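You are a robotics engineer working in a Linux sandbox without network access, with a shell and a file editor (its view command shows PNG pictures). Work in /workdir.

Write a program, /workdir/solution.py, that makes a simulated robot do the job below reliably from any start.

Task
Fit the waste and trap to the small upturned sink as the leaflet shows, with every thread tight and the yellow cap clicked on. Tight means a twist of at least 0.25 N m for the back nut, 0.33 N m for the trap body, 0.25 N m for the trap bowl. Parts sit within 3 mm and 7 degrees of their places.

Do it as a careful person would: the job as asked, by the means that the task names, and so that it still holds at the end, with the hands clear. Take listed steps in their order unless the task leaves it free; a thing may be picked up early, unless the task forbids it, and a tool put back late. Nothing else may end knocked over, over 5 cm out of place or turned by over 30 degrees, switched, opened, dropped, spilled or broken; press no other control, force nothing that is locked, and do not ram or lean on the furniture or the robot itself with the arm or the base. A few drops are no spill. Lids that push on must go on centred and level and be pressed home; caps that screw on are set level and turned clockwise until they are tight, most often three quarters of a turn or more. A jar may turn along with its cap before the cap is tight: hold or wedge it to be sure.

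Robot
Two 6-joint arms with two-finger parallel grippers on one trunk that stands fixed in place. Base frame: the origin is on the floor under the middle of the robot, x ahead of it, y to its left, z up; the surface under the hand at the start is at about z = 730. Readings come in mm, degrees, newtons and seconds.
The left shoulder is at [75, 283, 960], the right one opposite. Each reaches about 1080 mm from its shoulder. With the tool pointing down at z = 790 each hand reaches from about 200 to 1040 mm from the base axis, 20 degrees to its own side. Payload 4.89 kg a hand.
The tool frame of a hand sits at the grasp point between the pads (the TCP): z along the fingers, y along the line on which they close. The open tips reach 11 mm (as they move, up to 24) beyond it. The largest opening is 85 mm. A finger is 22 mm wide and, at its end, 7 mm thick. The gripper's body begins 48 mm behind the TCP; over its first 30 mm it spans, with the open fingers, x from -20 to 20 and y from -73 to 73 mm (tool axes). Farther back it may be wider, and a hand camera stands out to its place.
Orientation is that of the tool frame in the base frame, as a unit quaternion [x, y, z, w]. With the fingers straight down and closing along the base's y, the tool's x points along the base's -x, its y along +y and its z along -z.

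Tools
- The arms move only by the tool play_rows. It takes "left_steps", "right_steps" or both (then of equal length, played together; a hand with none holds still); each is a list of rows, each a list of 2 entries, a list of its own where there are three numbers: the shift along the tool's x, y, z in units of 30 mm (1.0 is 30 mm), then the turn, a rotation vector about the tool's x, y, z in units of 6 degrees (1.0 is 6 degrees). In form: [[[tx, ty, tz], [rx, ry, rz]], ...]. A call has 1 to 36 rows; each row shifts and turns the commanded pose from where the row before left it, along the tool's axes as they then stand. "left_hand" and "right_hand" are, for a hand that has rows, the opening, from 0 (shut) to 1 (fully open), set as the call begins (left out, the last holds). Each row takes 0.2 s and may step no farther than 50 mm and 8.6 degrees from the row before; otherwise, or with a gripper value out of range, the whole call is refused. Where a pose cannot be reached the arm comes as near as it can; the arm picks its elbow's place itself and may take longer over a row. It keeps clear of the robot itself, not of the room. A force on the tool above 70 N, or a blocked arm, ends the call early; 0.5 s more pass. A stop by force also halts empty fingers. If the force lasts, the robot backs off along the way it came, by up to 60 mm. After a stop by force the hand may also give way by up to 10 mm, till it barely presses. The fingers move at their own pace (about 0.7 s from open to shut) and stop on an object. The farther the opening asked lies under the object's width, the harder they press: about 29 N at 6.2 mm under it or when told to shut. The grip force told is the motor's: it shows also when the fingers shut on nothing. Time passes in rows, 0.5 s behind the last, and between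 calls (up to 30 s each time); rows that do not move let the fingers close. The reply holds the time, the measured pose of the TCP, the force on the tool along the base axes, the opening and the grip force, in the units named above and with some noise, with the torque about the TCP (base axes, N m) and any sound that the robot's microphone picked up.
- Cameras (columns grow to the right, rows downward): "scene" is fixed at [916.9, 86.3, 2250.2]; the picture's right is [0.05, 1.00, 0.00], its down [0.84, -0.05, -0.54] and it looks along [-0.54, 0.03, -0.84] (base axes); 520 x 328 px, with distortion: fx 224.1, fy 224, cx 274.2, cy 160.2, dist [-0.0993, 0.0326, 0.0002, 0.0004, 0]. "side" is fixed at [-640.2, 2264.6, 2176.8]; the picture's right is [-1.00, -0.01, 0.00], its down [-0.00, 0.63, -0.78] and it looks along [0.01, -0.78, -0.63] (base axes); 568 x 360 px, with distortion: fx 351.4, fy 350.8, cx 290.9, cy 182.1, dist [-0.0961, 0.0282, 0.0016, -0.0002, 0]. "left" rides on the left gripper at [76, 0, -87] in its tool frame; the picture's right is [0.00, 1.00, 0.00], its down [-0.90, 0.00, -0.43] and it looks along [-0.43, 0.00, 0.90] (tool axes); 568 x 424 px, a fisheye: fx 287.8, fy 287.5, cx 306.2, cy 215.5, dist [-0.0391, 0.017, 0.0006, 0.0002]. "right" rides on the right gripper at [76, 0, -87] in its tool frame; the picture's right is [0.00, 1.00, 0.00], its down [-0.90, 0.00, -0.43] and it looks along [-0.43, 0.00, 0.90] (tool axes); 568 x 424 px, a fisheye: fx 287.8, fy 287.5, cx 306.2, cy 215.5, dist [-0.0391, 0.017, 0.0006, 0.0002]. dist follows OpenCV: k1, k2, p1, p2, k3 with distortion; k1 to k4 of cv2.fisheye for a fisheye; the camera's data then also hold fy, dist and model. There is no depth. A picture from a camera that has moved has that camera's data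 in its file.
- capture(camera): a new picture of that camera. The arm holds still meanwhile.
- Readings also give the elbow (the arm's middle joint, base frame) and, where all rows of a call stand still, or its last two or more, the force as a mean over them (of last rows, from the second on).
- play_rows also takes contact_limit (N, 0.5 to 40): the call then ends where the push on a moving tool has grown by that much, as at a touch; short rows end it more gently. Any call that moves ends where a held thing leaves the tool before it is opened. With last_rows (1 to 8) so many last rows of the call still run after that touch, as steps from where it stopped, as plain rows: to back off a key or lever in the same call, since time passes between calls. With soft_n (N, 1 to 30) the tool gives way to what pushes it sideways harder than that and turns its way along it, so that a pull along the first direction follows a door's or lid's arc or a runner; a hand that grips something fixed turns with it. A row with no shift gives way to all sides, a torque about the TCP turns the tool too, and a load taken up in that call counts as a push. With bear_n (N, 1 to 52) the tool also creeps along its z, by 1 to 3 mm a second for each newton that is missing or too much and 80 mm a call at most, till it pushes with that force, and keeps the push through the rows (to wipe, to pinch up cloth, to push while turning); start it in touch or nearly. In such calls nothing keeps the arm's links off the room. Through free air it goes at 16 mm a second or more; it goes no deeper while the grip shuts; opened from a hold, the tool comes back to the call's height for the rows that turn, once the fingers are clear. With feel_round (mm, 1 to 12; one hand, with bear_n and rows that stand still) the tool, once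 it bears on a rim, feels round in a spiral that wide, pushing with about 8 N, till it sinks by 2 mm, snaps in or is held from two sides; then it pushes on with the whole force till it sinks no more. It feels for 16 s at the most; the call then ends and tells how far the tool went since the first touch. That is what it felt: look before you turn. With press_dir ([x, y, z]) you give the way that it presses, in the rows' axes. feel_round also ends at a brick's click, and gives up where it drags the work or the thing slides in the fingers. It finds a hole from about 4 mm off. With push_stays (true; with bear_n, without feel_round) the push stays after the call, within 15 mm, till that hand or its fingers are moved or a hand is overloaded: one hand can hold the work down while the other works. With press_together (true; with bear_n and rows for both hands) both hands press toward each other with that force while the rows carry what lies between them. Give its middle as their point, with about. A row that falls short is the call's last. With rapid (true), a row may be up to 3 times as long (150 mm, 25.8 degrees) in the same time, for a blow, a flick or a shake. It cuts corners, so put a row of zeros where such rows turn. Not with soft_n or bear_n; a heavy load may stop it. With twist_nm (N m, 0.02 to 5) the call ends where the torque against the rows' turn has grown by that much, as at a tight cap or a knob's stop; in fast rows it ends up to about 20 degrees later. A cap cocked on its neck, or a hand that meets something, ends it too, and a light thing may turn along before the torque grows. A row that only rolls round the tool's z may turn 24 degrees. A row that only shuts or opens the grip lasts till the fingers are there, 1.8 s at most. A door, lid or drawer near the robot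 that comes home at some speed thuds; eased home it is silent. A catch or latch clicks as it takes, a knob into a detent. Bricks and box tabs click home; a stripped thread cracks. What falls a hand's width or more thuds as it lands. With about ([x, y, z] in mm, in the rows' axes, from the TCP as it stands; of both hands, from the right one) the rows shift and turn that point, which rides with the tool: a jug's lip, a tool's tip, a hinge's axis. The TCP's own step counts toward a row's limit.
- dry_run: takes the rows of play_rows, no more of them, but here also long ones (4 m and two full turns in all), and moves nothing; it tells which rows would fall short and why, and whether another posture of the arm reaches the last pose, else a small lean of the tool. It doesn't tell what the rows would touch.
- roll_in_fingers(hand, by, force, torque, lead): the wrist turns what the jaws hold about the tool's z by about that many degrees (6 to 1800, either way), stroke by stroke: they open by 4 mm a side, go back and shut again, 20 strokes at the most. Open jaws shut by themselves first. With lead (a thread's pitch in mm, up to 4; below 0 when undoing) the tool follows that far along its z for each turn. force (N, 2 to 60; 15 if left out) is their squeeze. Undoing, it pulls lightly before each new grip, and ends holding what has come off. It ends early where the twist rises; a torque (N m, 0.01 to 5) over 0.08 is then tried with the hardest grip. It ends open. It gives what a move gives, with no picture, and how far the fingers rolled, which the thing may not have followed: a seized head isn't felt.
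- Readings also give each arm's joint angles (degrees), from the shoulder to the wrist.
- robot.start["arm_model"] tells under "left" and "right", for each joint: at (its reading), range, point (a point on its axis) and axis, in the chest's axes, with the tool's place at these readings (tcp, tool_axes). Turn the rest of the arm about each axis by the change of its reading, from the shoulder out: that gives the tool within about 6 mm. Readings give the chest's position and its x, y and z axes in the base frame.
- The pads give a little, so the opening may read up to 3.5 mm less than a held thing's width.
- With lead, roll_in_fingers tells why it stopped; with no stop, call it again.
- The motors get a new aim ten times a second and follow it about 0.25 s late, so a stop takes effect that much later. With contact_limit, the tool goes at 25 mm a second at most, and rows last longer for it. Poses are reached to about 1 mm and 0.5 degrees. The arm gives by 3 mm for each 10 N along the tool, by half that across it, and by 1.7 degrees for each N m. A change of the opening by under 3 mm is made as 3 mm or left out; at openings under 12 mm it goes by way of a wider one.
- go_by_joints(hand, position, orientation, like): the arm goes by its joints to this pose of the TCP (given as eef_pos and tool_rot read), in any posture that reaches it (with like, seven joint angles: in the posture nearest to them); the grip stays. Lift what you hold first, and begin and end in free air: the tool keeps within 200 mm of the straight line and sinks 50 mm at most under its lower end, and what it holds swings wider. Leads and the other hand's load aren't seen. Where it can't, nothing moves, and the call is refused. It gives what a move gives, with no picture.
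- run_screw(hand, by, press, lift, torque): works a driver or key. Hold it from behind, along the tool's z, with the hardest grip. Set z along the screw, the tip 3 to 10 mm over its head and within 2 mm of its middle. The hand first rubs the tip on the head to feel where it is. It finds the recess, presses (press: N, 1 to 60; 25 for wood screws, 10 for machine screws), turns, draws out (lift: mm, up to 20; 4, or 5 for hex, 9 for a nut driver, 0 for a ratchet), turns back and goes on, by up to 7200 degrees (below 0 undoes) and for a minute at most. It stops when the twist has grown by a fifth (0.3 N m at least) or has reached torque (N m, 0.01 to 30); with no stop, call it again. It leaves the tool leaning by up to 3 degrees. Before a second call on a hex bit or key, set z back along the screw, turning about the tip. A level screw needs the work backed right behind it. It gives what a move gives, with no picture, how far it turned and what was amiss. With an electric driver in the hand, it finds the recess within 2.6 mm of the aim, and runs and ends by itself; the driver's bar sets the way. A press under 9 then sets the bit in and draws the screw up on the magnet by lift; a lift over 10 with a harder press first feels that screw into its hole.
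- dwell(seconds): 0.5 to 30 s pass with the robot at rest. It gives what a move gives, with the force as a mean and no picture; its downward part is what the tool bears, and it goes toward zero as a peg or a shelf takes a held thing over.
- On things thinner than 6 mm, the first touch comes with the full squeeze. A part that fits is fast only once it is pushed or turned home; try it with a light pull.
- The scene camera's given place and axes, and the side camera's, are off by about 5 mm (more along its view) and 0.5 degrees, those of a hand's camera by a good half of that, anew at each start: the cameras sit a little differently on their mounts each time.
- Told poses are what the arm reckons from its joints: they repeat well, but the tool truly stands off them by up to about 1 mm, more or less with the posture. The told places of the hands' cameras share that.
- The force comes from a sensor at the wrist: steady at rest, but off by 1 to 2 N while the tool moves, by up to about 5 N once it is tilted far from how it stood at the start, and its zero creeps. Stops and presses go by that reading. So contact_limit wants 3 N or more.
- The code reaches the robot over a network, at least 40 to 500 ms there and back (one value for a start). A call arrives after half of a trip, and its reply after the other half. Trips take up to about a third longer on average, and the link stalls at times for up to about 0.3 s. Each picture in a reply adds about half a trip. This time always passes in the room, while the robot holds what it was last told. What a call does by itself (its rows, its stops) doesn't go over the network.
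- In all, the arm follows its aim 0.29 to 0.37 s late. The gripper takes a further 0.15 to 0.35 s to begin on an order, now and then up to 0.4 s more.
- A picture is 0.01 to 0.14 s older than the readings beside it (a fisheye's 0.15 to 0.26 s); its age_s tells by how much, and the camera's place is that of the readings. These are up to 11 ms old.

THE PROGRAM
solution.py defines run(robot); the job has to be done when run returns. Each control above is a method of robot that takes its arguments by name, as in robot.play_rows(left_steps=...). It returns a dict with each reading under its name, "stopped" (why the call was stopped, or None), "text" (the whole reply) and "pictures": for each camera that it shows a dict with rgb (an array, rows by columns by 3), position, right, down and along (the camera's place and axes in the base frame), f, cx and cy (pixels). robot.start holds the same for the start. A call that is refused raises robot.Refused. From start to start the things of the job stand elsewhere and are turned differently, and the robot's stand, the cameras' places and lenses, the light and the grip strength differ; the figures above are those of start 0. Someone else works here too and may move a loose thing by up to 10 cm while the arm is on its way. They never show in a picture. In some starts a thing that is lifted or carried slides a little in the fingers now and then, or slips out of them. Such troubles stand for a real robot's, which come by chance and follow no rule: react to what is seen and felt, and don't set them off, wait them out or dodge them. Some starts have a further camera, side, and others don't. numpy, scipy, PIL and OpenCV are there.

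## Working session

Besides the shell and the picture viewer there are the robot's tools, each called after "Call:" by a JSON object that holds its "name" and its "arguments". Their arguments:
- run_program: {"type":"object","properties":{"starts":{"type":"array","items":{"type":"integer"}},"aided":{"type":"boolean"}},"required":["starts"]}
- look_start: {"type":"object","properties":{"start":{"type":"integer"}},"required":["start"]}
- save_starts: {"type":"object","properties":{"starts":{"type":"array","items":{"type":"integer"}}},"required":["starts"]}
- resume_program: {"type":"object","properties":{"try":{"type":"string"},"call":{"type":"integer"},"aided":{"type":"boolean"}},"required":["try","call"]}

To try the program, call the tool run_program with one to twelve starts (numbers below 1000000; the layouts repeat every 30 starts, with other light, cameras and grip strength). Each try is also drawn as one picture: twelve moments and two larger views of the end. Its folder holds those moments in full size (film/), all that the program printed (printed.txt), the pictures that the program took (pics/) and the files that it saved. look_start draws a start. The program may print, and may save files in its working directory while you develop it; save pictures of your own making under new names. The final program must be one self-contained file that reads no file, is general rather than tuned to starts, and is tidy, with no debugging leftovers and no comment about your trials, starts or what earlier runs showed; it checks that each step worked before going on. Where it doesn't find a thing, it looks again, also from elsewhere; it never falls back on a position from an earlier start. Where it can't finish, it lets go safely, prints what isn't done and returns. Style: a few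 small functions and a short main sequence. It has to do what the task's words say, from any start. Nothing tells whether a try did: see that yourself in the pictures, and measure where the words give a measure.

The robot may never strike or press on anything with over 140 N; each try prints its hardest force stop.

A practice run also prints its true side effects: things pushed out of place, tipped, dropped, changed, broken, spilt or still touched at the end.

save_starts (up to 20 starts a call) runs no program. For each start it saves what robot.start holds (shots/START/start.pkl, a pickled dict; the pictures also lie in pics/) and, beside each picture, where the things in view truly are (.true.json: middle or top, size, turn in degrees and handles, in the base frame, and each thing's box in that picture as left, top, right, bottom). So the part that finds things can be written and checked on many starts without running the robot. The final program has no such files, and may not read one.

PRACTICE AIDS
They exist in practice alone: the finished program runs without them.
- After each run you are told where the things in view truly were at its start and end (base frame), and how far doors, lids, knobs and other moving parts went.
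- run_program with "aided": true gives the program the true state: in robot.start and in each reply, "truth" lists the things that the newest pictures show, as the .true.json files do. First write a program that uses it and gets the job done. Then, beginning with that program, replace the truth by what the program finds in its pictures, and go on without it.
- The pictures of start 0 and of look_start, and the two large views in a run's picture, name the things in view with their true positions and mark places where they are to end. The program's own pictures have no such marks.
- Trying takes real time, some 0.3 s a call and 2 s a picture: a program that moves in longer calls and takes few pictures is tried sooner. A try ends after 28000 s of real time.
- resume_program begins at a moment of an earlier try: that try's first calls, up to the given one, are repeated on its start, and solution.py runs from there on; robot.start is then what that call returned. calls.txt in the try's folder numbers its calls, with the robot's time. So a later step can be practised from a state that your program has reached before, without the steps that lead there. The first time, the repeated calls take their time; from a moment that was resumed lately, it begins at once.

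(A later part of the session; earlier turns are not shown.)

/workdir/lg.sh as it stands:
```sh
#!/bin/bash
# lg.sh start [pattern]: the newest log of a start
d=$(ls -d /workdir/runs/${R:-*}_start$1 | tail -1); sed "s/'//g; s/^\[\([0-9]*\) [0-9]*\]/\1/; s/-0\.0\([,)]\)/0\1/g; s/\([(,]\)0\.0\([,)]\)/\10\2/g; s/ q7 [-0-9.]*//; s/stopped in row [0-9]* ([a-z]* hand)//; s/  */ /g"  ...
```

```bash
cd /workdir; ./lg.sh 103 | awk '/DONE tail seal/{f=1} f' | grep -v survey | cut -c1-150 | head -42; echo; ./lg.sh 101 | awk '$1>=290 && $1<=345 || $1>=490' | grep -E 'TROUB|SHORT|work moved|tube|DONE|bears|picked|in hand' | cut -c1-150 | head -40
```

```text
283 == DONE tail seal
290 examine trap body v80 0.59 (-101.1,-329.2,-114.5) t73 y172 err(-0.2,-0.5,0.8) tt73 ty150 
290 plan seat_goals none
292 plan table_goals open 58 room 7.5 tilt 28 yaw 50 -> (-70,-280,-109) tilt 45 yaw 90 room 7.5
298 picked w 47.6 (-101.0,-328.7,-88.3) t73 y171 err(-1.0,1.1,2.0) tt73 ty149
301 in hand v82 w 47.6 slid (0.8,0,0.6) (0,0,0.7) (-70.4,-279.9,-94.1) t0 y-148 err(-1.1,-1.5,-0.4) tt1 ty-148
302 letting go (-69.9,-279.6,-108.6) t0 y-148 err(-1.7,-1.2,0) tt0 ty-148 w 47.6
310 examine trap body v85 0.55 (-69.0,-277.9,-109.0) t0 y-148 err(0.3,0.5,-0.3) tt0 ty-148 
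312 plan seat_goals open 70 room 8.4 tilt 0 yaw 32 -> (0,0,28) tilt 0 yaw 106 room 8.4
318 picked w 54.8 (-68.9,-277.8,-84.4) t0 y-149 err(-0.7,0.5,-0.7) tt0 ty-148
321 in hand v87 w 54.8 slid (0.8,0,-0.4) (0,0.1,-0.4) (0.9,0.4,50.8) t0 y-74 err(-0.9,0.9,-0.5) tt0 ty-74
325 mouth (0,0.0)
332 thread took after 6 calls
333 letting go (0,0.6,27.5) t0 y-118 err(-0.7,0.9,0.1) tt0 ty-119 w 54.8
341 work moved (0.8,-0.3) err (-0.2,1.2) sinkyaw -90 collar -87.3 true -89
341 work moved (0.1,-0.2) err (-0.2,0.9) sinkyaw -90 collar -87.1 true -89
341 examine trap body v90 0.57 (0.9,0,28.3) t1 y-119 err(0.1,0.3,0.9) tt0 ty-119 mis(0,7.3,0.8,-29.6)
408 screwed True total 1102 [0.34, 0.26, 0.33, 0.13, 0.49, 0.37, 0.65] Tz 0.65 (-1.9,0.7,3.4) t1 y-95 err(-0.7,0.3,-17.9) tt0 ty-88
414 examine trap body v93 0.30 NONE 
426 examine trap body v99 0.24 NONE 
432 examine trap body v102 0.26 NONE 
438 examine trap body v105 0.20 NONE 
451 examine trap body v111 0.16 NONE 
457 examine trap body v114 0.16 NONE 
463 examine trap body v117 0.15 NONE 
477 examine trap body v123 0.19 NONE 
483 examine trap body v126 0.16 NONE 
484 {} 10 (-131.9,129.7,25.5) F (-0.3,-1.9,2.9) Tz -0.13 w 86.0 : the force 
484 !! TROUBLE in go : the force on the tool passed its limit at 89 N (the readings are from after the stop); the commanded pose is now the measured o
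486 {} 18 (-178.1,206.2,15.6) F (-10.5,0.3,2.7) Tz -0.44 w 84.8 : the force 
486 !! TROUBLE in go : the force on the tool passed its limit at 85 N (the readings are from after the stop); the commanded pose is now the measured o
488 {} 22 (-160.4,221.9,20.2) F (12.6,-0.6,1.6) Tz 0.57 w 84.4 : the force 
488 !! TROUBLE in go : the force on the tool passed its limit at 80 N (the readings are from after the stop); the commanded pose is now the measured o
489 examine trap body v129 0.19 NONE 
490 {} 9 (-153.2,235.0,51.4) F (0.7,-1.5,-0.6) Tz 0.02 w 85.2 : the force 
490 !! TROUBLE in go : the force on the tool passed its limit at 70 N (the readings are from after the stop); the commanded pose is now the measured o
498 work moved (-60.4,-35.7) err (96.4,-218.8) sinkyaw -87 collar -85.7 true -86
498 examine tail seal v132 0.03 NONE 
543 work moved (44.3,-59.4) err (140.8,-278.1) sinkyaw -87 collar -86.5 true -86
543 examine tail seal v153 0.03 NONE 
543 !! TROUBLE in locate the tail seal was not found w 85.2
551 work moved (-59.8,21.7) err (80.9,-256.5) sinkyaw -87 collar -87.0 true -86

296 picked w 54.9 (-100.3,-226.7,-83.8) t0 y-90 err(-1.4,0.4,0.5) tt0 ty-90
299 in hand v79 w 54.9 slid (0.4,0,0.8) (0,-0.1,0.2) (-2.7,1.6,51.2) t0 y-64 err(-1.1,-0.5,2.5) tt2 ty-64
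308 bears (-1.7,-0.6,1.9) (-0.02,0.08,0.03)
314 SHORT right from q (24,2,0,119,122,90,88) at q (24,2,0,119,121,90,88) (416,-113,938) goal (417,-114,946) rot (-0,0,0) qgoal [ 24.00426882 1.583393
314 !! TROUBLE in find_mouth the right arm fell short w 54.9
324 work moved (-1.4,-0.2) err (-3.1,-0.5) sinkyaw -83 collar -78.2 true -81
324 work moved (0.4,0.1) err (-2.8,-0.4) sinkyaw -83 collar -78.6 true -81
324 == DONE tail seal
338 picked w 54.9 (-99.7,-226.4,-83.5) t0 y-90 err(-0.9,-0.3,2.8) tt2 ty-90
341 in hand v87 w 54.9 slid (0.4,0,0) (0,0,0.4) (-3.4,1.1,51.7) t0 y-65 err(-0.7,-1.1,3.0) tt2 ty-65
504 picked w 4.8 (113.7,-178.8,-103.2) t18 err(2.5,-4.4,5.1) tt23
505 !! TROUBLE in go : the held thing left the tool; the commanded pose is now the measured one w 0.0
513 work moved (0.1,-0.2) err (-2.0,0.2) sinkyaw -83 collar -78.0 true -81
513 work moved (0,0) err (-2.0,0.1) sinkyaw -83 collar -78.0 true -81
513 examine dip tube v112 0.45 (-6.1,1.2,43.0) t0 err(-1.2,-1.4,0.3) tt0 mis(1.6,0,0,0.0)
513 == DONE dip tube
545 picked w 7.2 (73.4,-184.0,-104.6) t16 err(-1.7,-0.6,-1.3) tt11
547 in hand v125 w 7.2 slid (0,0.0,0) (0,0,0) (-7.6,2.9,102.8) t16 err(-0.7,-0.7,-1.9) tt10
556 work moved (0.1,0) err (-1.9,0.2) sinkyaw -83 collar -78.1 true -81
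556 work moved (0.1,-0.2) err (-1.8,0) sinkyaw -83 collar -77.9 true -81
559 centred tube (-5.9,1.1,43.0) t0 err(-1.0,-1.5,0.3) tt0
565 work moved (-0.1,0) err (-1.8,0) sinkyaw -83 collar -77.7 true -81
565 work moved (-0.1,-0.1) err (-1.9,0) sinkyaw -83 collar -77.5 true -81
576 work moved (0,0.1) err (-2.0,0.1) sinkyaw -83 collar -77.5 true -81
576 work moved (0,0.0) err (-2.0,0.1) sinkyaw -83 collar -77.5 true -81
576 == DONE trap seal
582 work moved (-0.1,0.2) err (-2.0,0.3) sinkyaw -83 collar -77.6 true -81
582 work moved (0,0) err (-2.0,0.3) sinkyaw -83 collar -77.5 true -81
582 examine dip tube v137 0.44 (-6.7,1.5,43.0) t0 err(-1.8,-1.1,0.3) tt0 mis(1.6,0,0,0.0)
582 == DONE dip tube
596 picked w 56.0 (7.7,-350.4,-103.5) t0 err(-1.4,0,-0.2) tt0
599 in hand v142 w 56.0 slid (0.4,0,-0.4) (0,0.0,0) (-6.3,2.5,116.6) t0 err(-0.5,-0.1,-0.1) tt0
619 work moved (-0.5,0.3) err (-1.5,0.2) sinkyaw -83 collar -77.5 true -81
619 work moved (0,0.0) err (-1.5,0.2) sinkyaw -83 collar -77.6 true -81
681 work moved (0,-0.2) err (-1.4,0) sinkyaw -83 collar -77.5 true -81
681 == DONE trap bowl
695 picked w 21.6 (-27.4,-252.3,-108.6) t0 err(-1.6,0.1,-0.3) tt0
698 in hand v153 w 21.6 slid (-0.7,0,-0.6) (0,-1.8,0) (-16.2,58.7,74.9) t0 err(-1.4,0.1,1.2) tt2
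709 work moved (0,-0.6) err (-1.5,-0.6) sinkyaw -83 collar -76.2 true -81
709 work moved (0,0) err (-1.5,-0.6) sinkyaw -83 collar -76.0 true -81
```

```bash
cd /workdir; grep SHORT runs/069_start101/log.txt | cut -c150-700; ./lg.sh 101 'sinkyaw|screwed' | head -14 | cut -c1-120; sed -n 306,316p runs/069_start101/calls.txt | tr '\n' ' '; ./lg.sh 119 | awk '$1>=280 && $1<=312' | cut -c1-140 | grep -v 'work moved'
```

```text
   1.58339303   0.         118.60824656 120.19290918
98 work moved (0.4,0.1) err (-0.8,-0.5) sinkyaw -90 
98 work moved (0,0.0) err (-0.8,-0.5) sinkyaw -90 
129 work moved (0.1,-0.1) err (-0.7,-0.7) sinkyaw -90 collar -86.3 true -86
129 work moved (0,0) err (-0.7,-0.7) sinkyaw -90 collar -86.3 true -86
159 work moved (-0.2,0.2) err (-0.9,-0.5) sinkyaw -90 collar -83.9 true -86
159 work moved (0,0) err (-0.9,-0.5) sinkyaw -90 collar -83.3 true -86
196 work moved (-0.1,0.8) err (-1.2,-0.1) sinkyaw -83 collar -82.5 true -79
196 work moved (0,0.1) err (-1.2,0) sinkyaw -83 collar -81.5 true -79
250 screwed True total 1116 [0.18, 0.19, 0.26, 0.28, 0.38, 0.38, 0.45] Tz 0.45 (-1.6,0.8,-28.3) t0 err(-0.7,-0.8,-3.0) t
256 work moved (-0.9,-0.4) err (-1.1,-0.4) sinkyaw -83 collar -78.0 true -81
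256 work moved (0,-0.1) err (-1.1,-0.4) sinkyaw -83 collar -77.8 true -81
281 work moved (-0.6,0.2) err (-1.7,-0.2) sinkyaw -83 collar -77.8 true -81
281 work moved (0,-0.1) err (-1.7,-0.3) sinkyaw -83 collar -77.7 true -81
324 work moved (-1.4,-0.2) err (-3.1,-0.5) sinkyaw -83 collar -78.2 true -81
306 633.7 s play_rows 307 634.6 s play_rows 308 635.5 s play_rows 309 636.6 s play_rows 310 637.9 s play_rows 311 638.8 s play_rows 312 639.7 s play_rows 313 640.6 s play_rows 314 641.8 s play_rows 315 645.2 s play_rows 316 647.5 s play_rows 283 examine trap body v75 0.69 (-117.2,-226.5,-112.1) t90 y104 err(-0.4,0.5,2.2) tt90 ty87 
283 plan seat_goals none
285 plan table_goals open 58 room 7.5 tilt 45 yaw -4 -> (-110,-220,-109) tilt 45 yaw -0 room 7.5
291 {} 4 (-68.0,-229.8,-79.6) F (0.9,-1.0,0.7) Tz -0.04 w 38.9 : the held 
291 !! TROUBLE in pick_up : the held thing left the tool; the commanded pose is now the measured one w 38.9
291 letting go (-117.7,-226.8,-86.4) t91 y104 err(-3.9,1.2,27.9) tt90 ty87 w 38.9
299 examine tail seal v79 0.59 (-2.2,-0.4,-1.5) t0 err(-0.2,1.1,0.6) tt0 mis(0.6,0,0.0,0)
299 == DONE tail seal
305 examine trap body v82 0.68 (-114.9,-227.3,-112.1) t90 y104 err(-1.1,0.6,2.2) tt90 ty87 
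305 plan seat_goals none
307 plan table_goals open 58 room 7.5 tilt 47 yaw 3 -> (-110,-220,-109) tilt 45 yaw -0 room 7.5
```

```bash
cd /workdir; wc -l src/*.py; cat src/a_pose.py src/d_arm.py src/e_bench.py
```

```text
   88 src/a_pose.py
  172 src/b_shape.py
  264 src/c_view.py
  136 src/d_arm.py
  164 src/e_bench.py
  152 src/f_find.py
  165 src/g_hold.py
  308 src/h_work.py
 1449 total
"""Fit the waste and the bottle trap to the upturned sink, in the order of the leaflet.

Lengths are in mm and angles in degrees. A pose is a 4 x 4 matrix in the base frame.
"""
import math
from contextlib import suppress
from dataclasses import dataclass, replace
from functools import lru_cache
from itertools import product

import cv2
import numpy as np
from numpy.linalg import inv, norm
from scipy.spatial.transform import Rotation

X, Y, Z = np.eye(3)
DOWN = np.diag([-1.0, 1.0, -1.0, 1.0])


class Trouble(Exception):
    """A step did not go as meant and has to be looked at afresh."""


# ---------------------------------------------------------------- poses

def shift(vector):
    pose = np.eye(4)
    pose[:3, 3] = vector
    return pose


def turn(axis, angle, about=np.zeros(3)):
    pose = np.eye(4)
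    pose[:3, :3] = cv2.Rodrigues(np.radians(angle) * np.asarray(axis, float))[0]
    pose[:3, 3] = about - pose[:3, :3] @ about
    return pose


def moved(pose, points):
    return points @ pose[:3, :3].T + pose[:3, 3]


def unit(vectors):
    return vectors / (norm(vectors, axis=-1, keepdims=True) + 1e-12)


def cross(a, b):
    return a[..., [1, 2, 0]] * b[..., [2, 0, 1]] - a[..., [2, 0, 1]] * b[..., [1, 2, 0]]


def rotation_vector(pose):
    return Rotation.from_matrix(pose[:3, :3]).as_rotvec(degrees=True)


def angle_between(a, b):
    return math.degrees(math.atan2(norm(cross(a, b)), a @ b))


def aligning(a, b, about=np.zeros(3)):
    """The shortest turn that takes the direction a to b."""
    axis = cross(a, b)
    return turn(unit(axis) if norm(axis) > 1e-9 else X, angle_between(a, b), about)


def heading(pose):
    """The turn about the vertical that is left once the pose is stood upright."""
    level = aligning(pose[:3, 2], Z) @ pose
    return math.degrees(math.atan2(level[1, 0], level[0, 0]))


def wrapped(angle):
    return (angle + 180) % 360 - 180


def hand_down(point, yaw):
    return shift(point) @ turn(Z, yaw) @ DOWN


def raised(pose, rise):
    return shift(Z * rise) @ pose


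def tilt_of(pose):
    return angle_between(pose[:3, 2], Z)


def ranked(entries):
    return sorted(entries, key=lambda entry: -entry[0])


# ---------------------------------------------------------------- arms

def line(start, goal, stride=45.0, roll_near=0):
    """Poses along the straight line, a row apart, with the roll about the fingers taken nearest to a given one."""
    change = inv(start) @ goal
    lean, way = rotation_vector(aligning(Z, change[:3, 2])), (goal - start)[:3, 3]
    roll = roll_near + wrapped(heading(change) - roll_near)
    count = max(1, math.ceil(max(norm(way) / stride, (norm(lean) + abs(roll)) / 8.2)))
    return [shift(way * k / count) @ start @ turn(lean, k / count) @ turn(Z, roll * k / count) for k in range(1, count + 1)]


class Arm:
    """One arm: its readings, its kinematics and its moves."""

    def __init__(self, robot, side):
        self.robot, self.side = robot, side
        self.outward = 1 if side == "left" else -1
        self.model = {key: np.array(value) for key, value in robot.start["arm_model"][side].items()}
        self.chest = shift(robot.start["chest position"])
        self.wrist_sense = round(self.model["axis"][6] @ self.model["tool_axes"][2])
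        self.mount, self.bias = np.eye(4), np.zeros(3)
        self.load = self.held = None  # the part in the hand, and the TCP in its frame
        self.taken = self.gripped = None  # the hand's pose and opening as it took the part
        self.heard = ""
        self.read(robot.start)
        self.aim = self.pose

    def read(self, reply):
        self.pose = shift(reply[self.side + "_eef_pos"] - self.bias)
        self.pose[:3, :3] = Rotation.from_quat(reply[self.side + "_tool_rot"]).as_matrix()
        self.force, self.torque = np.array(reply[self.side + "_ft_force"]), np.array(reply[self.side + "_ft_torque"])
        self.width = reply[self.side + "_grip_width"]
        self.joints = np.array(reply[self.side + "_joint angles"])
        self.heard += "".join(row for row in reply["text"].splitlines() if "heard" in row)
        if self.load:
            self.load.pose = self.pose @ inv(self.held)

    def chain(self, joints):
        """The tool's pose, and a point on each joint with its axis, at these joint angles."""
        link, points, axes = self.chest, [], []
        for point, axis, change in zip(self.model["point"], self.model["axis"], joints - self.model["at"]):
            points.append(moved(link, point))
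            axes.append(link[:3, :3] @ axis)
            link = link @ turn(axis, change, point)
        tool = shift(self.model["tcp"])
        tool[:3, :3] = self.model["tool_axes"].T
        return link @ tool, np.array(points), np.array(axes)

    def solve(self, goal, margin=1.0):
        """The joint angles that reach a pose with a margin to the arm's limits, or None."""
        joints = self.model["at"].copy()
        for _ in range(40):
            tool, points, axes = self.chain(joints)
            spin = np.radians(rotation_vector(goal @ inv(tool)))
            error = np.r_[(goal[:3, 3] - tool[:3, 3]) / 300, spin]
            if norm(error) < 2e-3:
                joints[6] = wrapped(joints[6])
                low, high = self.model["range"][:6].T
                inside = np.all((joints[:6] >= np.minimum(low + 4, 0)) & (joints[:6] <= np.maximum(high - 4, 0)))
                off_shoulder = norm((points[6] - points[0])[:2]) > 222 + 10 * margin
                bent = 16 + 16 * margin < joints[3] < 161.5 - 2.5 * margin
                return joints if inside and off_shoulder and bent and abs(joints[6]) < 174 - 6 * margin else None
            jacobian = np.hstack([cross(axes, tool[:3, 3] - points) / 300, axes]).T
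            step = np.degrees(np.linalg.solve(jacobian.T @ jacobian + 1e-3 * np.eye(7), jacobian.T @ error))
            step[:6] /= max(1, abs(step[:6]).max() / 20)
            joints += step
        return None

    def winding(self, joints):
        """How far the wrist can still turn clockwise."""
        return 168 - self.wrist_sense * joints[6]

    def call(self, control, **arguments):
        try:
            return control(**arguments)
        except self.robot.Refused as error:
            raise Trouble(str(error)) from error

    def rows(self, poses):
        steps = [inv(before) @ after for before, after in zip([self.aim] + poses, poses)]
        return {self.side + "_steps": np.round([[step[:3, 3] / 30, rotation_vector(step) / 6] for step in steps], 5).tolist()}

    def can_reach(self, goal):
        """Whether the robot, which also keeps clear of itself, would get down to a pose."""
        roll = self.winding(self.joints) - self.winding(self.solve(goal, 0))
        poses = line(self.aim, raised(goal, 50), roll_near=roll)[::-4][::-1] + [goal]
        return "last pose" not in self.call(self.robot.dry_run, **self.rows(poses))["text"]

    def follow(self, poses, opening=None, **options):
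        """Go through poses, a row each, and tell whether a limit that was asked for ended the move."""
        for first in range(0, len(poses), 36):
            ends = poses[first:first + 36]
            grip = {} if opening is None or first else {self.side + "_hand": float(np.clip(opening / 85, 0, 1))}
            reply = self.call(self.robot.play_rows, **self.rows(ends), **grip, **options)
            self.read(reply)
            stopped = reply["stopped"]
            self.aim = self.pose if stopped or "bear_n" in options else ends[-1]
            if stopped and "asked" not in stopped and "feel_round" not in options and (self.load or "left the" not in stopped):
                raise Trouble(stopped)
            if stopped:
                return True
        return False

    def stay(self, opening=None, rows=1, **options):
        return self.follow([self.aim] * rows, opening, **options)

    def reach(self, poses, opening=None):
        """Follow poses through free air and come to rest at the last."""
        self.follow(poses + poses[-1:], opening)
        self.aim = self.pose
        if norm((self.pose - poses[-1])[:3, 3]) > 8 or norm(rotation_vector(inv(self.pose) @ poses[-1])) > 6:
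            raise Trouble("the %s arm fell short" % self.side)

    def wrench(self):
        """Force and torque at rest, as the mean of a few readings."""
        readings = []
        for _ in range(3):
            self.stay()
            readings.append([self.force, self.torque])
        return np.mean(readings, 0)

    def touch(self, goal, force=4):
        """Go gently toward a pose and tell whether something was met."""
        return self.follow(line(self.aim, goal, 5), contact_limit=force)

    def twist(self, angle, stride=18, **options):
        """Roll clockwise about the fingers, and tell whether a limit ended it."""
        count = math.ceil(abs(angle) / stride)
        return self.follow([self.aim @ turn(Z, angle * k / count) for k in range(1, count + 1)], **options)

    def look(self):
        picture = dict(self.call(self.robot.capture, camera=self.side)["pictures"][self.side])
        picture["position"] = picture["position"] - self.bias
        return View(picture, self.pose, self.width, self.mount)


# ---------------------------------------------------------------- the bench

TABLE, BOARD, STAND, BASIN = -152, -142, -133, -65  # heights from the top of the sink's tail
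AHEAD = np.array([500, 0, 730.0 - TABLE])
SPOUT = -90  # the way in which the overflow spout and the trap's outlet point
SINK = Shape(pipe(BASIN - 0.5, 0, 19.4, 15.5), spacing=2, filling=[
    pipe(BOARD, -140, 125), pipe(BOARD, -110, 112), pipe(-110, -80, 105), pipe(-80, -70, 98), pipe(-70, BASIN - 0.5, 88, 15.5)])
STANDS = Shape(pipe(BOARD, -128, 19, x=100, y=-270), *(
    pipe(BOARD, top, radius, x=x, y=y) for x, y, boss in ((-100, 185, 19), (-100, 270, 19), (100, -185, 22.5))
    for top, radius in ((STAND, 26), (STAND + 4, boss))))


class Bench:
    """The arms and what stands before them, as far as it is known. Places are reckoned from the top of the sink's tail."""

    def __init__(self, robot):
        self.arms = [Arm(robot, "left"), Arm(robot, "right")]
        self.parts = kit()
        self.collar, self.body, self.tube, self.trap_seal, self.cap = (self.parts[k] for k in (1, 5, 6, 7, 9))
        self.sink = Part("sink", SINK, (-1.15, 0.28, -1.25), pose=shift(AHEAD))
        self.stands = Part("stands", STANDS, pose=shift(AHEAD))
        self.tried = []  # the hand's poses in the grips taken so far

    @property
    def origin(self):
        return self.stands.pose[:3, 3]

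    def level(self, points):
        """The height of the table, the board or the basin under points."""
        offsets = abs(points - self.origin)
        on_basin = norm((points - self.sink.pose[:3, 3])[..., :2], axis=-1) < 88
        return self.origin[2] + np.select([on_basin, (offsets[..., 0] < 150) & (offsets[..., 1] < 320)], [BASIN, BOARD], TABLE)

    def on_stand(self, pose, within):
        return norm((STANDS.base + self.origin - pose[:3, 3])[:, :2], axis=1).min() < within

    def others(self, part, point=None, within=np.inf):
        """The sink and the other parts whose poses are known."""
        known = [other for other in self.parts if other is not part and other.pose is not None]
        return [self.sink] + [other for other in known if point is None or norm(other.pose[:3, 3] - point) < within]

    def room_gap(self, points, part=None):
        """How near points come to the wall and to the leaflet's sloping stand, whose foot must be beyond a part on the table."""
        x, y, z = (points - self.origin).T
        foot = max(183, moved(part.pose, part.shape.skin)[:, 0].max() - self.origin[0] + 20 if part else 0)
        leaflet = np.max([0.89 * (foot - x) + 0.454 * (z - TABLE), abs(y) - 310, z - 113], axis=0)
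        return min(leaflet.min(), y.min() + 625)

    def gap(self, points, skip=None):
        """How near points come to anything. Heights are known best, so a gap over the table counts threefold."""
        x, y, z = (points - self.origin).T
        board = np.max([abs(x) - 150, abs(y) - 320, 3 * (z - BOARD)], axis=0)
        gap = min(3 * (z.min() - TABLE), board.min(), self.room_gap(points, skip))
        for thing in self.others(skip) + [self.stands]:
            inside = moved(inv(thing.pose), points)
            inside = inside[np.all((inside > thing.shape.box[0] - gap) & (inside < thing.shape.box[1] + gap), axis=1)]
            gap = thing.shape.distance(inside).min(initial=gap)
        return gap

    def arm_gap(self, tool):
        """How near the working arm's links come to the room with the tool at a pose; none is left out of reach."""
        joints = self.arm.solve(tool)
        if joints is None:
            return -np.inf
        points = self.arm.chain(joints)[1][3:]
        return self.room_gap(np.vstack([points, (points[1:] + points[:-1]) / 2])) - 65

    def seat(self, part):
        """The pose that a part has when it is fitted. A collar that is well off its way tells the body that the sink has turned."""
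        guide = {self.body: self.collar, self.cap: self.body}.get(part)
        turned = wrapped(heading(guide.pose) - SPOUT) if guide and guide.pose is not None else 0
        yaw = SPOUT + turned * (min(1, abs(turned) / 15) if part is self.body else 1)
        return self.sink.pose @ turn(Z, yaw) @ shift([-57 * (part is self.cap), 0, part.seat])

    def work(self):
        """The sink and what it carries."""
        return [self.sink] + [part for part in self.parts if self.carries(part)]

    def slide(self, things, way):
        for thing in things:
            thing.pose = shift(way * (1, 1, 0)) @ thing.pose

    def misfit(self, part):
        """How far a part is off its seat: sideways, upward, in tilt and in its turn."""
        off = inv(self.seat(part)) @ part.pose
        return norm(off[:2, 3]), off[2, 3], tilt_of(off), 0 if part.round else heading(off)

    def carries(self, part):
        """Whether the part sits on the work, home or not."""
        if part.pose is None:
            return False
        aside, above, tilt, _ = self.misfit(part)
        return aside < 8 and -6 < above < part.entry + 50 and tilt < 40


# ---------------------------------------------------------------- moving about

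def routes(arm, goal, winding):
    """Paths to a pose at which the wrist has this winding: ever higher, straight or by way of an upright hand."""
    now = arm.winding(arm.joints)
    for height in min(arm.aim[2, 3], goal[2, 3]) + np.arange(0, 480, 20):
        first, last = (raised(pose, max(height - pose[2, 3], 0)) for pose in (arm.aim, goal))
        yield first, line(first, last, roll_near=now - winding), last
        middle = (first + last)[:3, 3] / 2
        middle = hand_down(0.7 * middle + 0.3 * np.array([500, 283 * arm.outward, middle[2]]), 0)
        yield first, line(first, middle, roll_near=now - 168) + line(middle, last, roll_near=168 - winding), last


def go(bench, goal, opening=None):
    """Take the working hand to a pose, over whatever is in its way and within its reach."""
    arm = bench.arm
    joints = arm.solve(goal, 0)
    if joints is None:
        raise Trouble("a pose is out of the %s arm's reach" % arm.side)
    points = np.vstack([hand_points(round(width)) for width in (arm.width, opening or arm.width)])
    if arm.load:
        skin = moved(arm.load.pose, arm.load.shape.skin)  # it may sink in the fingers on the way
        points = np.vstack([points, moved(inv(arm.pose), np.r_[skin, skin - 18 * Z])])
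    clear = []
    for first, across, last in routes(arm, goal, arm.winding(joints)):
        if len(clear) < 8 and all(bench.gap(moved(pose, points), arm.load) > 12 for pose in [first] + across):
            clear.append((sum(arm.solve(pose, 0) is None for pose in across), line(arm.aim, first) + across + line(last, goal)))
            if clear[-1][0] == 0:
                break
    if not clear:
        raise Trouble("there is no way for the %s arm" % arm.side)
    arm.reach(min(clear, key=lambda entry: entry[0])[1], opening)


def park(bench, arm):
    goal = hand_down(bench.origin + (-100, 330 * arm.outward, 240), 0)
    bench.arm = arm
    if norm((arm.pose - goal)[:3, 3]) > 20:
        go(bench, goal)


def employ(bench, arm):
    """Give the work to one arm, and send the other out of its way."""
    if arm is not bench.arm:
        park(bench, bench.arm)
        bench.arm = arm


def arms_for(bench, point):
    """The arms, first the one on the side of a point; over the sink, first the one at work."""
    aside = (point - bench.sink.pose[:3, 3])[:2]
    return sorted(bench.arms, key=lambda arm: -arm.outward * aside[1] if norm(aside) > 90 else arm is not bench.arm)


def views_round(bench, point, offset=(-60, 0, 95), yaws=(-110, 0, 110), lean=0):
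    """Pictures of a point from several sides. It lies at the offset from the TCP, or as near it as room and reach allow."""
    views = []
    for yaw in sorted(yaws, reverse=heading(bench.arm.pose @ DOWN) > 0):
        pose = shift(point) @ turn(Z, yaw) @ turn(Y, -lean) @ DOWN
        goals = (raised(pose, rise) @ shift(-X * ahead - offset) for rise in range(0, 160, 15) for ahead in (0, 45, -45, 90))
        goal = next((goal for goal in goals if bench.gap(moved(goal, hand_points(85))) > 15 and bench.arm_gap(goal) > 5), None)
        if goal is not None:
            with suppress(Trouble):
                go(bench, goal, 85)
            views.append(bench.arm.look())
    return views
```

```bash
cd /workdir; cat src/f_find.py src/h_work.py
```

```text
# ---------------------------------------------------------------- looking for things

SURE, DOUBTFUL = 0.55, 0.36  # grades that need no second look, and that are just believed at close range
STATIONS = ((0, 275), (0, -275), (130, 0), (-130, 0), (0, 450), (0, -400))


def spot_sink(bench, point):
    """The rough pose of the sink: a brass tail amid a white basin, seen from high over a point."""
    go(bench, hand_down(point + (-30, 0, 320), 0), 85)
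    view = bench.arm.look()
    places = (lattice(point - 280, point + 280, 4) + Z * point[2]).reshape(-1, 1, 3)
    ring = np.array([turn(Z, yaw)[:3, 0] for yaw in range(0, 360, 30)])
    tail = sample(view.likeness(bench.sink), view.project(places + np.r_[18 * ring - 3 * Z, 18 * ring - 40 * Z]))
    basin = sample(view.likeness(bench.stands), view.project(places + np.r_[60 * ring, 80 * ring] + BASIN * Z))
    return shift(places[np.argmax(tail.mean(1) * basin.mean(1) ** 2), 0])


def measure_sink(bench, rough):
    """The pose of the sink as the working arm sees it, or None. This also shows how the arm's camera sits."""
    top = rough[:3, 3]
    views = views_round(bench, top, (25, 0, 75), (-120, -40, 40, 120))
    views += views_round(bench, top, (25, 0, 75), (-130, -60, 60, 130), lean=30)
    views += views_round(bench, top, (0, 0, 160), (-90, 30))
    shifts = np.array(list(product(range(-24, 25, 3), range(-24, 25, 3), range(-6, 7, 3))), float)
    mount, pose = calibrate(SINK, best_shift(bench.sink, rough, shifts, views, ())[1], views)
    if len(views) < 5 or grade(bench.sink, pose, views) < DOUBTFUL:
        return None
    bench.arm.mount = mount
    return pose


def take_stock(bench):
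    """Find the sink, let both arms agree on its place, and note where the parts lie."""
    left, right = bench.arms
    park(bench, right)
    bench.arm = left
    for step in ((0, 0, 0), (60, 120, 0), (60, -120, 0)):
        bench.sink.pose = bench.stands.pose = spot_sink(bench, AHEAD + step)
        park(bench, right)
        bench.arm = left
        pose = measure_sink(bench, bench.sink.pose)
        if pose is not None:
            break
    else:
        raise Trouble("the sink was not found")
    bench.sink.pose = bench.stands.pose = pose
    plainest_last = lambda part: (not norm(part.colour[1:]) > 0.2, -part.shape.outer[0], -part.shape.radius)
    survey(bench, STATIONS[0], sorted(bench.parts[:5], key=plainest_last))
    employ(bench, right)
    seen = measure_sink(bench, pose)
    if seen is None:
        raise Trouble("the right arm did not see the sink")
    right.bias = (seen - pose)[:3, 3]
    right.aim = right.pose = shift(-right.bias) @ right.pose
    survey(bench, STATIONS[1], sorted(bench.parts[5:], key=plainest_last))


def survey(bench, station, parts):
    """Look over a stretch of the table for parts; what is not plain is looked at more closely."""
    centre = bench.origin + (*station, BOARD)
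    employ(bench, arms_for(bench, centre)[0])
    views = views_round(bench, centre, (-10, 0, 260), (-90, 0, 90))
    places = lattice(bench.origin + (-185, station[1] - 280, 0), bench.origin + (210, station[1] + 280, 0))
    places[..., 2] = bench.level(places)
    for part in parts if views else ():
        others = bench.others(part)
        found = search(part, views, likely_spots(part, views, places, others, 8), bench.level, others)
        for _ in range(3):
            if not found or found[0][0] < 0.15:
                break
            score, part.pose = found[0]
            if score > SURE or examine(bench, part):
                break
            found = [entry for entry in found if norm((entry[1] - found[0][1])[:3, 3]) > 30]


def examine(bench, part):
    """Look closely where a part is thought to be. Its pose is then exact, or None."""
    centre = part.pose[:3, 3]
    employ(bench, arms_for(bench, centre)[0])
    views, starts = views_round(bench, centre), [part.pose]
    if not views:
        part.pose = None
        return False
    least = part.shows if bench.carries(part) else DOUBTFUL
    if bench.carries(part):
        follow_work(bench, part, views)
        starts += [raised(bench.seat(part), rise) for rise in range(0, 20 + max(0, round(-part.seat)), 15)]
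    others = bench.others(part, centre, 200)
    found = ranked(entry for start in starts for entry in settle(part, start, views, bench.level, others, (9, 20)))
    if not (bench.carries(part) and found and found[0][0] > max(least, DOUBTFUL)):
        found = ranked(found + search(part, views, [np.r_[centre[:2], bench.level(centre)]], bench.level, others))
    score, pose = polish(part, found[0][1], views, others) if found else (0, None)
    part.pose = at_rest(bench, part, pose, views, others) if score > least else None
    for other in bench.others(part, centre, 150)[1:]:
        if not bench.carries(other):
            beside = bench.others(other, centre, 200)
            score, pose = ranked(settle(other, other.pose, views, bench.level, beside, ()) + [(0, None)])[0]
            other.pose = pose if score > DOUBTFUL else other.pose
    if bench.carries(part):
        follow_work(bench, part, views)
    return part.pose is not None


def follow_work(bench, newest, views):
    """The sink is light, and may slide or turn a little: put it, with what it carries, where the pictures show it."""
    work = bench.work()
    guide = bench.body if bench.body.turned and bench.body in work else bench.sink
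    for thing in (guide, bench.collar):
        if thing in work:
            beside = [other for other in work if other is not thing]
            starts = [thing.pose]
            if thing is guide:
                starts += [best_shift(thing, thing.pose, lattice([-far] * 2, [far] * 2, 2).reshape(-1, 3), views, beside)[1]
                           for far in (12, 70)]
            if thing is (bench.collar if guide is bench.sink else guide):
                starts += [thing.pose @ turn(Z, yaw) for yaw in (-28, -14, 14, 28)]
            fits = [fit(thing.shape, start, views, (2, 2, 0.001, 0.001, 0.001, 4), (6, 4, 3, 2, 2), beside) for start in starts]
            pose = max(fits, key=lambda pose: grade(thing, pose, views, beside) - angle_between(pose[:3, 0], thing.pose[:3, 0]) / 500)
            if thing is guide:
                bench.slide([other for other in work if other is not newest], (pose - bench.sink.pose)[:3, 3])
            if thing is not bench.sink:
                thing.pose = pose


def at_rest(bench, part, pose, views, others):
    """The pose right side up where that is all one, and quite flat where the part looks to stand flat on something."""
    if part.reversible and tilt_of(pose) > 90:
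        pose = pose @ turn(X, 180)
    centre, options = pose[:3, 3], [(0.75 * grade(part, pose, views, others), pose)]
    flat = aligning(pose[:3, 2], Z * np.sign(pose[2, 2]), centre) @ pose
    level = bench.origin[2] + STAND + 4 * (not part.rubber) if bench.on_stand(pose, 12) else bench.level(centre)
    gap = (pose - bench.seat(part))[2, 3] if bench.carries(part) else moved(flat, part.shape.skin)[:, 2].min() - level
    if angle_between(pose[:3, 2], flat[:3, 2]) < 8 and abs(gap) < (2.5 if bench.carries(part) else 4.5):
        resting = fit(part.shape, raised(flat, -gap), views, (3, 3, 0.001, 0.001, 0.001, 5), (3, 2, 2), others)
        options.append((grade(part, resting, views, others), resting))
    return ranked(options)[0][1]


def locate(bench, part):
    """Find a part: where it was last, or else anywhere on the table or on the work."""
    if part.pose is not None and examine(bench, part):
        return
    for station in STATIONS if bench.arm.outward > 0 else np.multiply(STATIONS, (1, -1)):
        survey(bench, station, [part])
        if part.pose is not None and examine(bench, part):
            return
    part.pose = bench.seat(part)
    if not examine(bench, part):
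        raise Trouble("the %s was not found" % part.name)


# ---------------------------------------------------------------- handling

def straddle(bench, part, grip, check=True):
    """Put the open fingers round a part, after a last look that it is still there."""
    arm, tool = bench.arm, part.pose @ grip.tool
    above = shift(way_out(tool) * 40) @ tool
    go(bench, above, grip.opening)
    if check and grade(part, part.pose, [arm.look()], bench.others(part, tool[:3, 3], 200)) < 0.12:
        raise Trouble("the %s is no longer there" % part.name)
    arm.reach(line(arm.aim, above))
    if arm.touch(tool, 6) or norm((arm.pose - tool)[:3, 3]) > 4:
        raise Trouble("the fingers did not get to the %s" % part.name)


def take_hold(bench, part, grip, check=True):
    """Close the fingers on a part. At a ring that lies flat, they first go right down to the surface and stay there."""
    arm = bench.arm
    straddle(bench, part, grip, check)
    shut = part.shut if part.shut < grip.width else grip.width - 8
    if moved(part.pose, part.shape.skin)[:, 2].max() < bench.level(part.pose[:3, 3]) + 7:
        arm.stay(grip.width + 5, rows=3, bear_n=3)
        arm.stay(shut, rows=3, bear_n=3)
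    arm.stay(shut)
    squashed = part.rubber and grip.width > 2 * part.shape.inner[0]
    if arm.width > grip.width + 3 or arm.width < shut + 1 and not squashed:
        raise Trouble("the fingers missed the %s" % part.name)


def let_go(bench, opening):
    arm = bench.arm
    arm.load = None
    arm.stay(opening)
    arm.reach(line(arm.aim, shift(way_out(arm.aim) * 40) @ arm.aim, 20))


def check_hold(arm):
    if abs(arm.width - arm.gripped) > 3 and not arm.load.rubber:
        raise Trouble("the %s slid in the fingers" % arm.load.name)


def pick_up(bench, part, grip):
    arm = bench.arm
    take_hold(bench, part, grip)
    arm.load, arm.held, arm.taken, arm.gripped = part, grip.tool, arm.pose, arm.width
    part.turned, part.fast, arm.heard = 0, False, ""
    arm.reach(line(arm.aim, shift(way_out(arm.aim) * 25) @ arm.aim, 10))
    check_hold(arm)


def hover(bench, part, goal, rise):
    """Bring the held part so high over a pose, after a look at how it sits in the fingers: it may have swung or sunk."""
    arm = bench.arm
    go(bench, raised(goal, rise + 15) @ arm.held)
    check_hold(arm)
    if not part.soft:
        views, others, rated = [arm.look()], [bench.sink], []
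        for sunk, swing in ((0, 0.3), (0, 3), (7, 1), (14, 1)):
            pose = fit(part.shape, raised(part.pose, -sunk), views, (1.5, 0.1, 1.5, 0.2, swing, 2), (6, 4, 3, 2, 2), others, arm.pose)
            rated.append((grade(part, pose, views, others) - (0.13 if sunk else swing / 90), pose))
        arm.held = inv(ranked(rated)[0][1]) @ arm.pose
    arm.reach(line(arm.aim, raised(goal, rise) @ arm.held))


def set_down(bench, part, grip, goal):
    pick_up(bench, part, grip)
    hover(bench, part, goal, 15)
    bench.arm.touch(raised(goal, -2.5) @ bench.arm.held)
    let_go(bench, grip.opening)


def unseat(bench, part, grip, goal):
    """Ease a limp ring partly off its stand, so that a finger fits inside it. A full grip would bind it to the stand."""
    straddle(bench, part, grip)
    bench.arm.stay(grip.width - 2.5)
    bench.arm.follow([raised(bench.arm.aim, (goal - part.pose)[2, 3]), goal @ grip.tool])
    part.pose = raised(goal, -7)
    let_go(bench, grip.opening)


def find_mouth(arm, tool, lever):
    """Ease a held ring onto a post that it meets with the TCP at a pose, and tell how far it had to be moved over.

    Where it bears on the post's rim, the torque tells on which side. The rim lies by the lever under the TCP.
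    """
    over = np.zeros(3)
    for _ in range(6):
        arm.reach(line(arm.aim, shift(over + 2 * Z) @ tool, 5))
        free = arm.force[2]
        for depth in (1, 2.3, 3.6):
            if arm.force[2] - free < 3.5:
                arm.reach([shift(over - depth * Z) @ tool])
        if arm.force[2] - free < 1.3:
            break
        bearing = arm.wrench()
        arm.reach([shift(over + 3 * Z) @ tool])
        force, torque = bearing - arm.wrench()
        over = over + 0.8 * unit(cross(Z, torque + cross(Z * lever / 1000, force)))
    return over


def start_thread(arm, part):
    """Turn the held part till a light pull shows that its thread has taken.

    A thread ends three turns after it takes. So the part is turned most of the way back for the pull:
    if it took late, it comes off and is started again.
    """
    start = arm.aim
    for _ in range(8):
        arm.stay(rows=3, bear_n=10)
        arm.twist(20, 5, bear_n=10)
        arm.twist(-16, 5, bear_n=2)
        resting = arm.aim
        arm.follow([raised(resting, 3)] * 2)
        if (arm.pose - resting)[2, 3] < 1.3:
            arm.follow([resting])
            part.turned = 45
            return arm.twist(41, bear_n=8)
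        arm.reach(line(arm.aim, raised(start, 5)))
        arm.touch(raised(start, -1), 6)
    raise Trouble("the thread of the %s did not take" % part.name)


def insert(bench, part, grip, goal):
    """Set a part on the work; start its thread, or click it on."""
    arm, centre = bench.arm, goal[:3, 3]
    work = np.vstack([moved(other.pose, other.shape.skin) for other in bench.others(part, centre, 130)])
    mouth = work[norm((work - centre)[:, :2], axis=1) < part.shape.outer[0] + 4, 2].max()
    rise = max(mouth - moved(goal, part.shape.skin)[:, 2].min(), 0)
    pick_up(bench, part, grip)
    hover(bench, part, goal, rise + 14)
    tool = goal @ arm.held
    if part.shape.inner[0] > 20 and not part.soft:
        tool = shift(find_mouth(arm, raised(tool, rise), tool[2, 3] + rise - mouth)) @ tool
    arm.touch(raised(tool, -2.5))
    if (arm.pose - tool)[2, 3] > 3.5 and not part.rubber:
        arm.stay(rows=2, bear_n=8, feel_round=4)
    if part.torque:
        start_thread(arm, part)
        bench.slide([thing for thing in bench.work() if thing is not part], (part.pose - bench.seat(part))[:3, 3])
    if part is bench.cap:
        arm.stay(rows=4, bear_n=20)
        part.fast = "snap" in arm.heard
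    if not part.rubber:
        arm.stay(rows=2, bear_n=1)
    let_go(bench, grip.opening)
    if part.rubber:
        part.pose = bench.seat(part)


def bring(bench, part):
    """Take a part to its seat, or first set it down so that it can be taken there."""
    ways = [(straight_grips, seat_goals, insert), (slanted_grips, table_goals, set_down), (crosswise_grips, table_goals, set_down)]
    if part is bench.trap_seal:
        ways = [(straight_grips, leaning_goals, unseat) if bench.on_stand(part.pose, 8) else (wall_grips, seat_goals, insert)]
    for arm in arms_for(bench, part.pose[:3, 3]):
        employ(bench, arm)
        for grips, goals, move in ways:
            chosen = plan(bench, part, grips, goals)
            if chosen:
                bench.tried.append(part.pose @ chosen[0].tool)
                return move(bench, part, *chosen)
    raise Trouble("there is no room to take the %s" % part.name)


def stroke(arm, part, zero):
    """Turn the held part as far as the wrist goes: briskly, then in small steps near the end of its three turns."""
    brisk = min(arm.winding(arm.joints) - 2, 1040 - part.turned)
    if brisk > 0:
        part.turned = 1040 if arm.twist(brisk, bear_n=8, twist_nm=0.3) else part.turned + brisk
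    strained = 0
    while part.turned >= 1040 and not part.fast and arm.winding(arm.joints) > 5:
        resisted = arm.torque[2] - zero > 0.12
        arm.twist(1.5 if strained else 2.5 if resisted else 5, bear_n=24 + 2 * strained if resisted else 8)
        strained += arm.torque[2] - zero > 0.3
        part.fast = arm.torque[2] - zero > part.torque or strained > 8


def screw(bench, part):
    """Run a started thread down, stroke by stroke, and tighten it."""
    arm, centre = bench.arm, bench.seat(part)[:2, 3]
    for _ in range(10):
        part.pose = shift([*centre, part.pose[2, 3]]) @ turn(Z, heading(part.pose))
        grips = [(cost + winding_cost(arm, part.pose @ grip.tool), grip) for cost, grip in straight_grips(bench, part) if cost < 0.1]
        grip = next(iter(best_grips(bench, part, grips, 1)), None)
        if grip is None:
            raise Trouble("there is no room to turn the %s" % part.name)
        zero = arm.torque[2]
        take_hold(bench, part, grip, check=False)
        held = inv(arm.pose) @ part.pose
        stroke(arm, part, zero)
        arm.stay(rows=2, bear_n=1)
        part.pose = arm.pose @ held
        let_go(bench, grip.opening)
        centre = part.pose[:2, 3]
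        if part.fast:
            return


def centre_ring(bench, part):
    """Scoop the low side of a cocked ring in against the neck, so that its high side can slip off the neck's rim."""
    arm, seat, low = bench.arm, bench.seat(part)[:3, 3], unit(part.pose[:3, 2] * (1, 1, 0))
    sag = max(seat[2] - 1 - moved(part.pose, part.shape.skin)[:, 2].min(), 0)
    scoops = []
    for aside in range(-60, 61, 10):
        side = moved(turn(Z, aside), low)
        hand = turn(cross(Z, side), 15) @ hand_down(np.zeros(3), wrapped(2 * math.degrees(math.atan2(side[1], side[0])) + 180) / 2)
        end = shift(seat + 28 * side - 2.5 * Z) @ hand @ shift((0, -34 * np.sign(hand[:3, 1] @ side), -fingertip(68)))
        scoops.append((abs(aside) / 30, (side, shift(8 * side - 1.8 * sag * Z) @ end, end)))
    for side, start, end in roomiest(scoops, lambda scoop: bench.gap(moved(scoop[1], hand_points(68)), part), 2):
        go(bench, raised(start, 50), 68)
        arm.touch(start, 6)
        arm.reach(line(arm.aim, end, 2) + [end] + line(end, shift(3 * side + 10 * Z) @ end, 3) + [raised(end, 45)])


def press(bench, part):
    """Push a part home with the fingertips, one of them on its high side."""
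    arm, seat = bench.arm, bench.seat(part)
    top = part.shape.skin[:, 2].max() + fingertip(part.press)
    grips = (Grip(hand_down(Z * top, spin), part.press, part.press) for spin in range(0, 360, 15))
    options = [(-20 * abs((seat @ grip.tool)[:3, 1] @ part.pose[:3, 2]) + (seat @ grip.tool)[0, 0], grip) for grip in grips]
    arm.heard = ""
    for grip in roomiest(options, lambda grip: bench.gap(moved(raised(seat, 4) @ grip.tool, hand_points(part.press)), part), 1):
        tool = seat @ grip.tool
        go(bench, raised(tool, (part.pose - seat)[2, 3] + 20), part.press)
        arm.touch(raised(tool, -2))
        arm.stay(rows=3, bear_n=6 if part.press else 25)
        arm.stay(rows=2, bear_n=1)
        arm.reach(line(arm.aim, raised(arm.aim, 15), 8))
    part.pose, part.fast = seat, "snap" in arm.heard


def is_home(bench, part):
    aside, above, tilt, askew = bench.misfit(part)
    return aside < 2.5 and abs(above) < 2.5 and tilt < 6 and abs(askew) < 6 and (part.fast or bool(part.press))


def recover(bench, error):
    """Put back what the hand still holds, or guess where it fell; then open the hand and take it clear."""
    arm, part = bench.arm, bench.arm.load
    lost = part and "left the" in str(error)
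    with suppress(Trouble):
        if part and not lost and not part.turned:
            go(bench, raised(arm.taken, 30))
            arm.touch(arm.taken)
    with suppress(Trouble):
        let_go(bench, arm.width + 12)
    if lost and norm((part.pose - bench.seat(part))[:2, 3]) < 25:
        part.pose = raised(bench.seat(part), part.entry)
    elif lost:
        skin = moved(part.pose, part.shape.skin)
        part.pose = raised(part.pose, (bench.level(skin) - skin[:, 2]).max())


def next_step(bench, part, last):
    """What a part needs, as it is seen to lie; None once it is as far home as it will go."""
    aside, _, _, askew = bench.misfit(part)
    if is_home(bench, part):
        return None
    if not bench.carries(part) or abs(askew) > 5 and not part.torque:
        return bring
    if part.torque:
        return None if part.fast else screw
    return centre_ring if part is bench.trap_seal and aside > (3 if last is centre_ring else 1.5) else press


def install(bench, part):
    """Work on a part until the pictures show it home."""
    step = None
    for _ in range(14):
        locate(bench, part)
        step = next_step(bench, part, step)
        if step is None:
            return
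        step(bench, part)
    raise Trouble("the %s would not go home" % part.name)


def assemble(bench, waiting):
    """Fit the waiting parts in turn. After a mishap, the part before is checked again unless it is covered."""
    fitted, mishaps = [], []
    while waiting:
        part = waiting[0]
        try:
            install(bench, part)
            fitted.append(waiting.pop(0))
            if not is_home(bench, part):
                print("The %s is tight, but not quite in its place." % part.name)
        except Trouble as error:
            recover(bench, error)
            mishaps.append(part)
            if mishaps.count(part) == 8:
                raise
            if fitted and not bench.carries(part):
                waiting.insert(0, fitted.pop())


def run(robot):
    bench = Bench(robot)
    waiting = bench.parts[:8] + [bench.tube] + bench.parts[8:]  # the loose tube is checked again before the bowl hides it
    try:
        take_stock(bench)
        assemble(bench, waiting)
    except Trouble as error:
        print("Not fitted: %s (%s)." % (", ".join(dict.fromkeys(part.name for part in waiting)), error))
    with suppress(Trouble):
        park(bench, bench.arm)
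```

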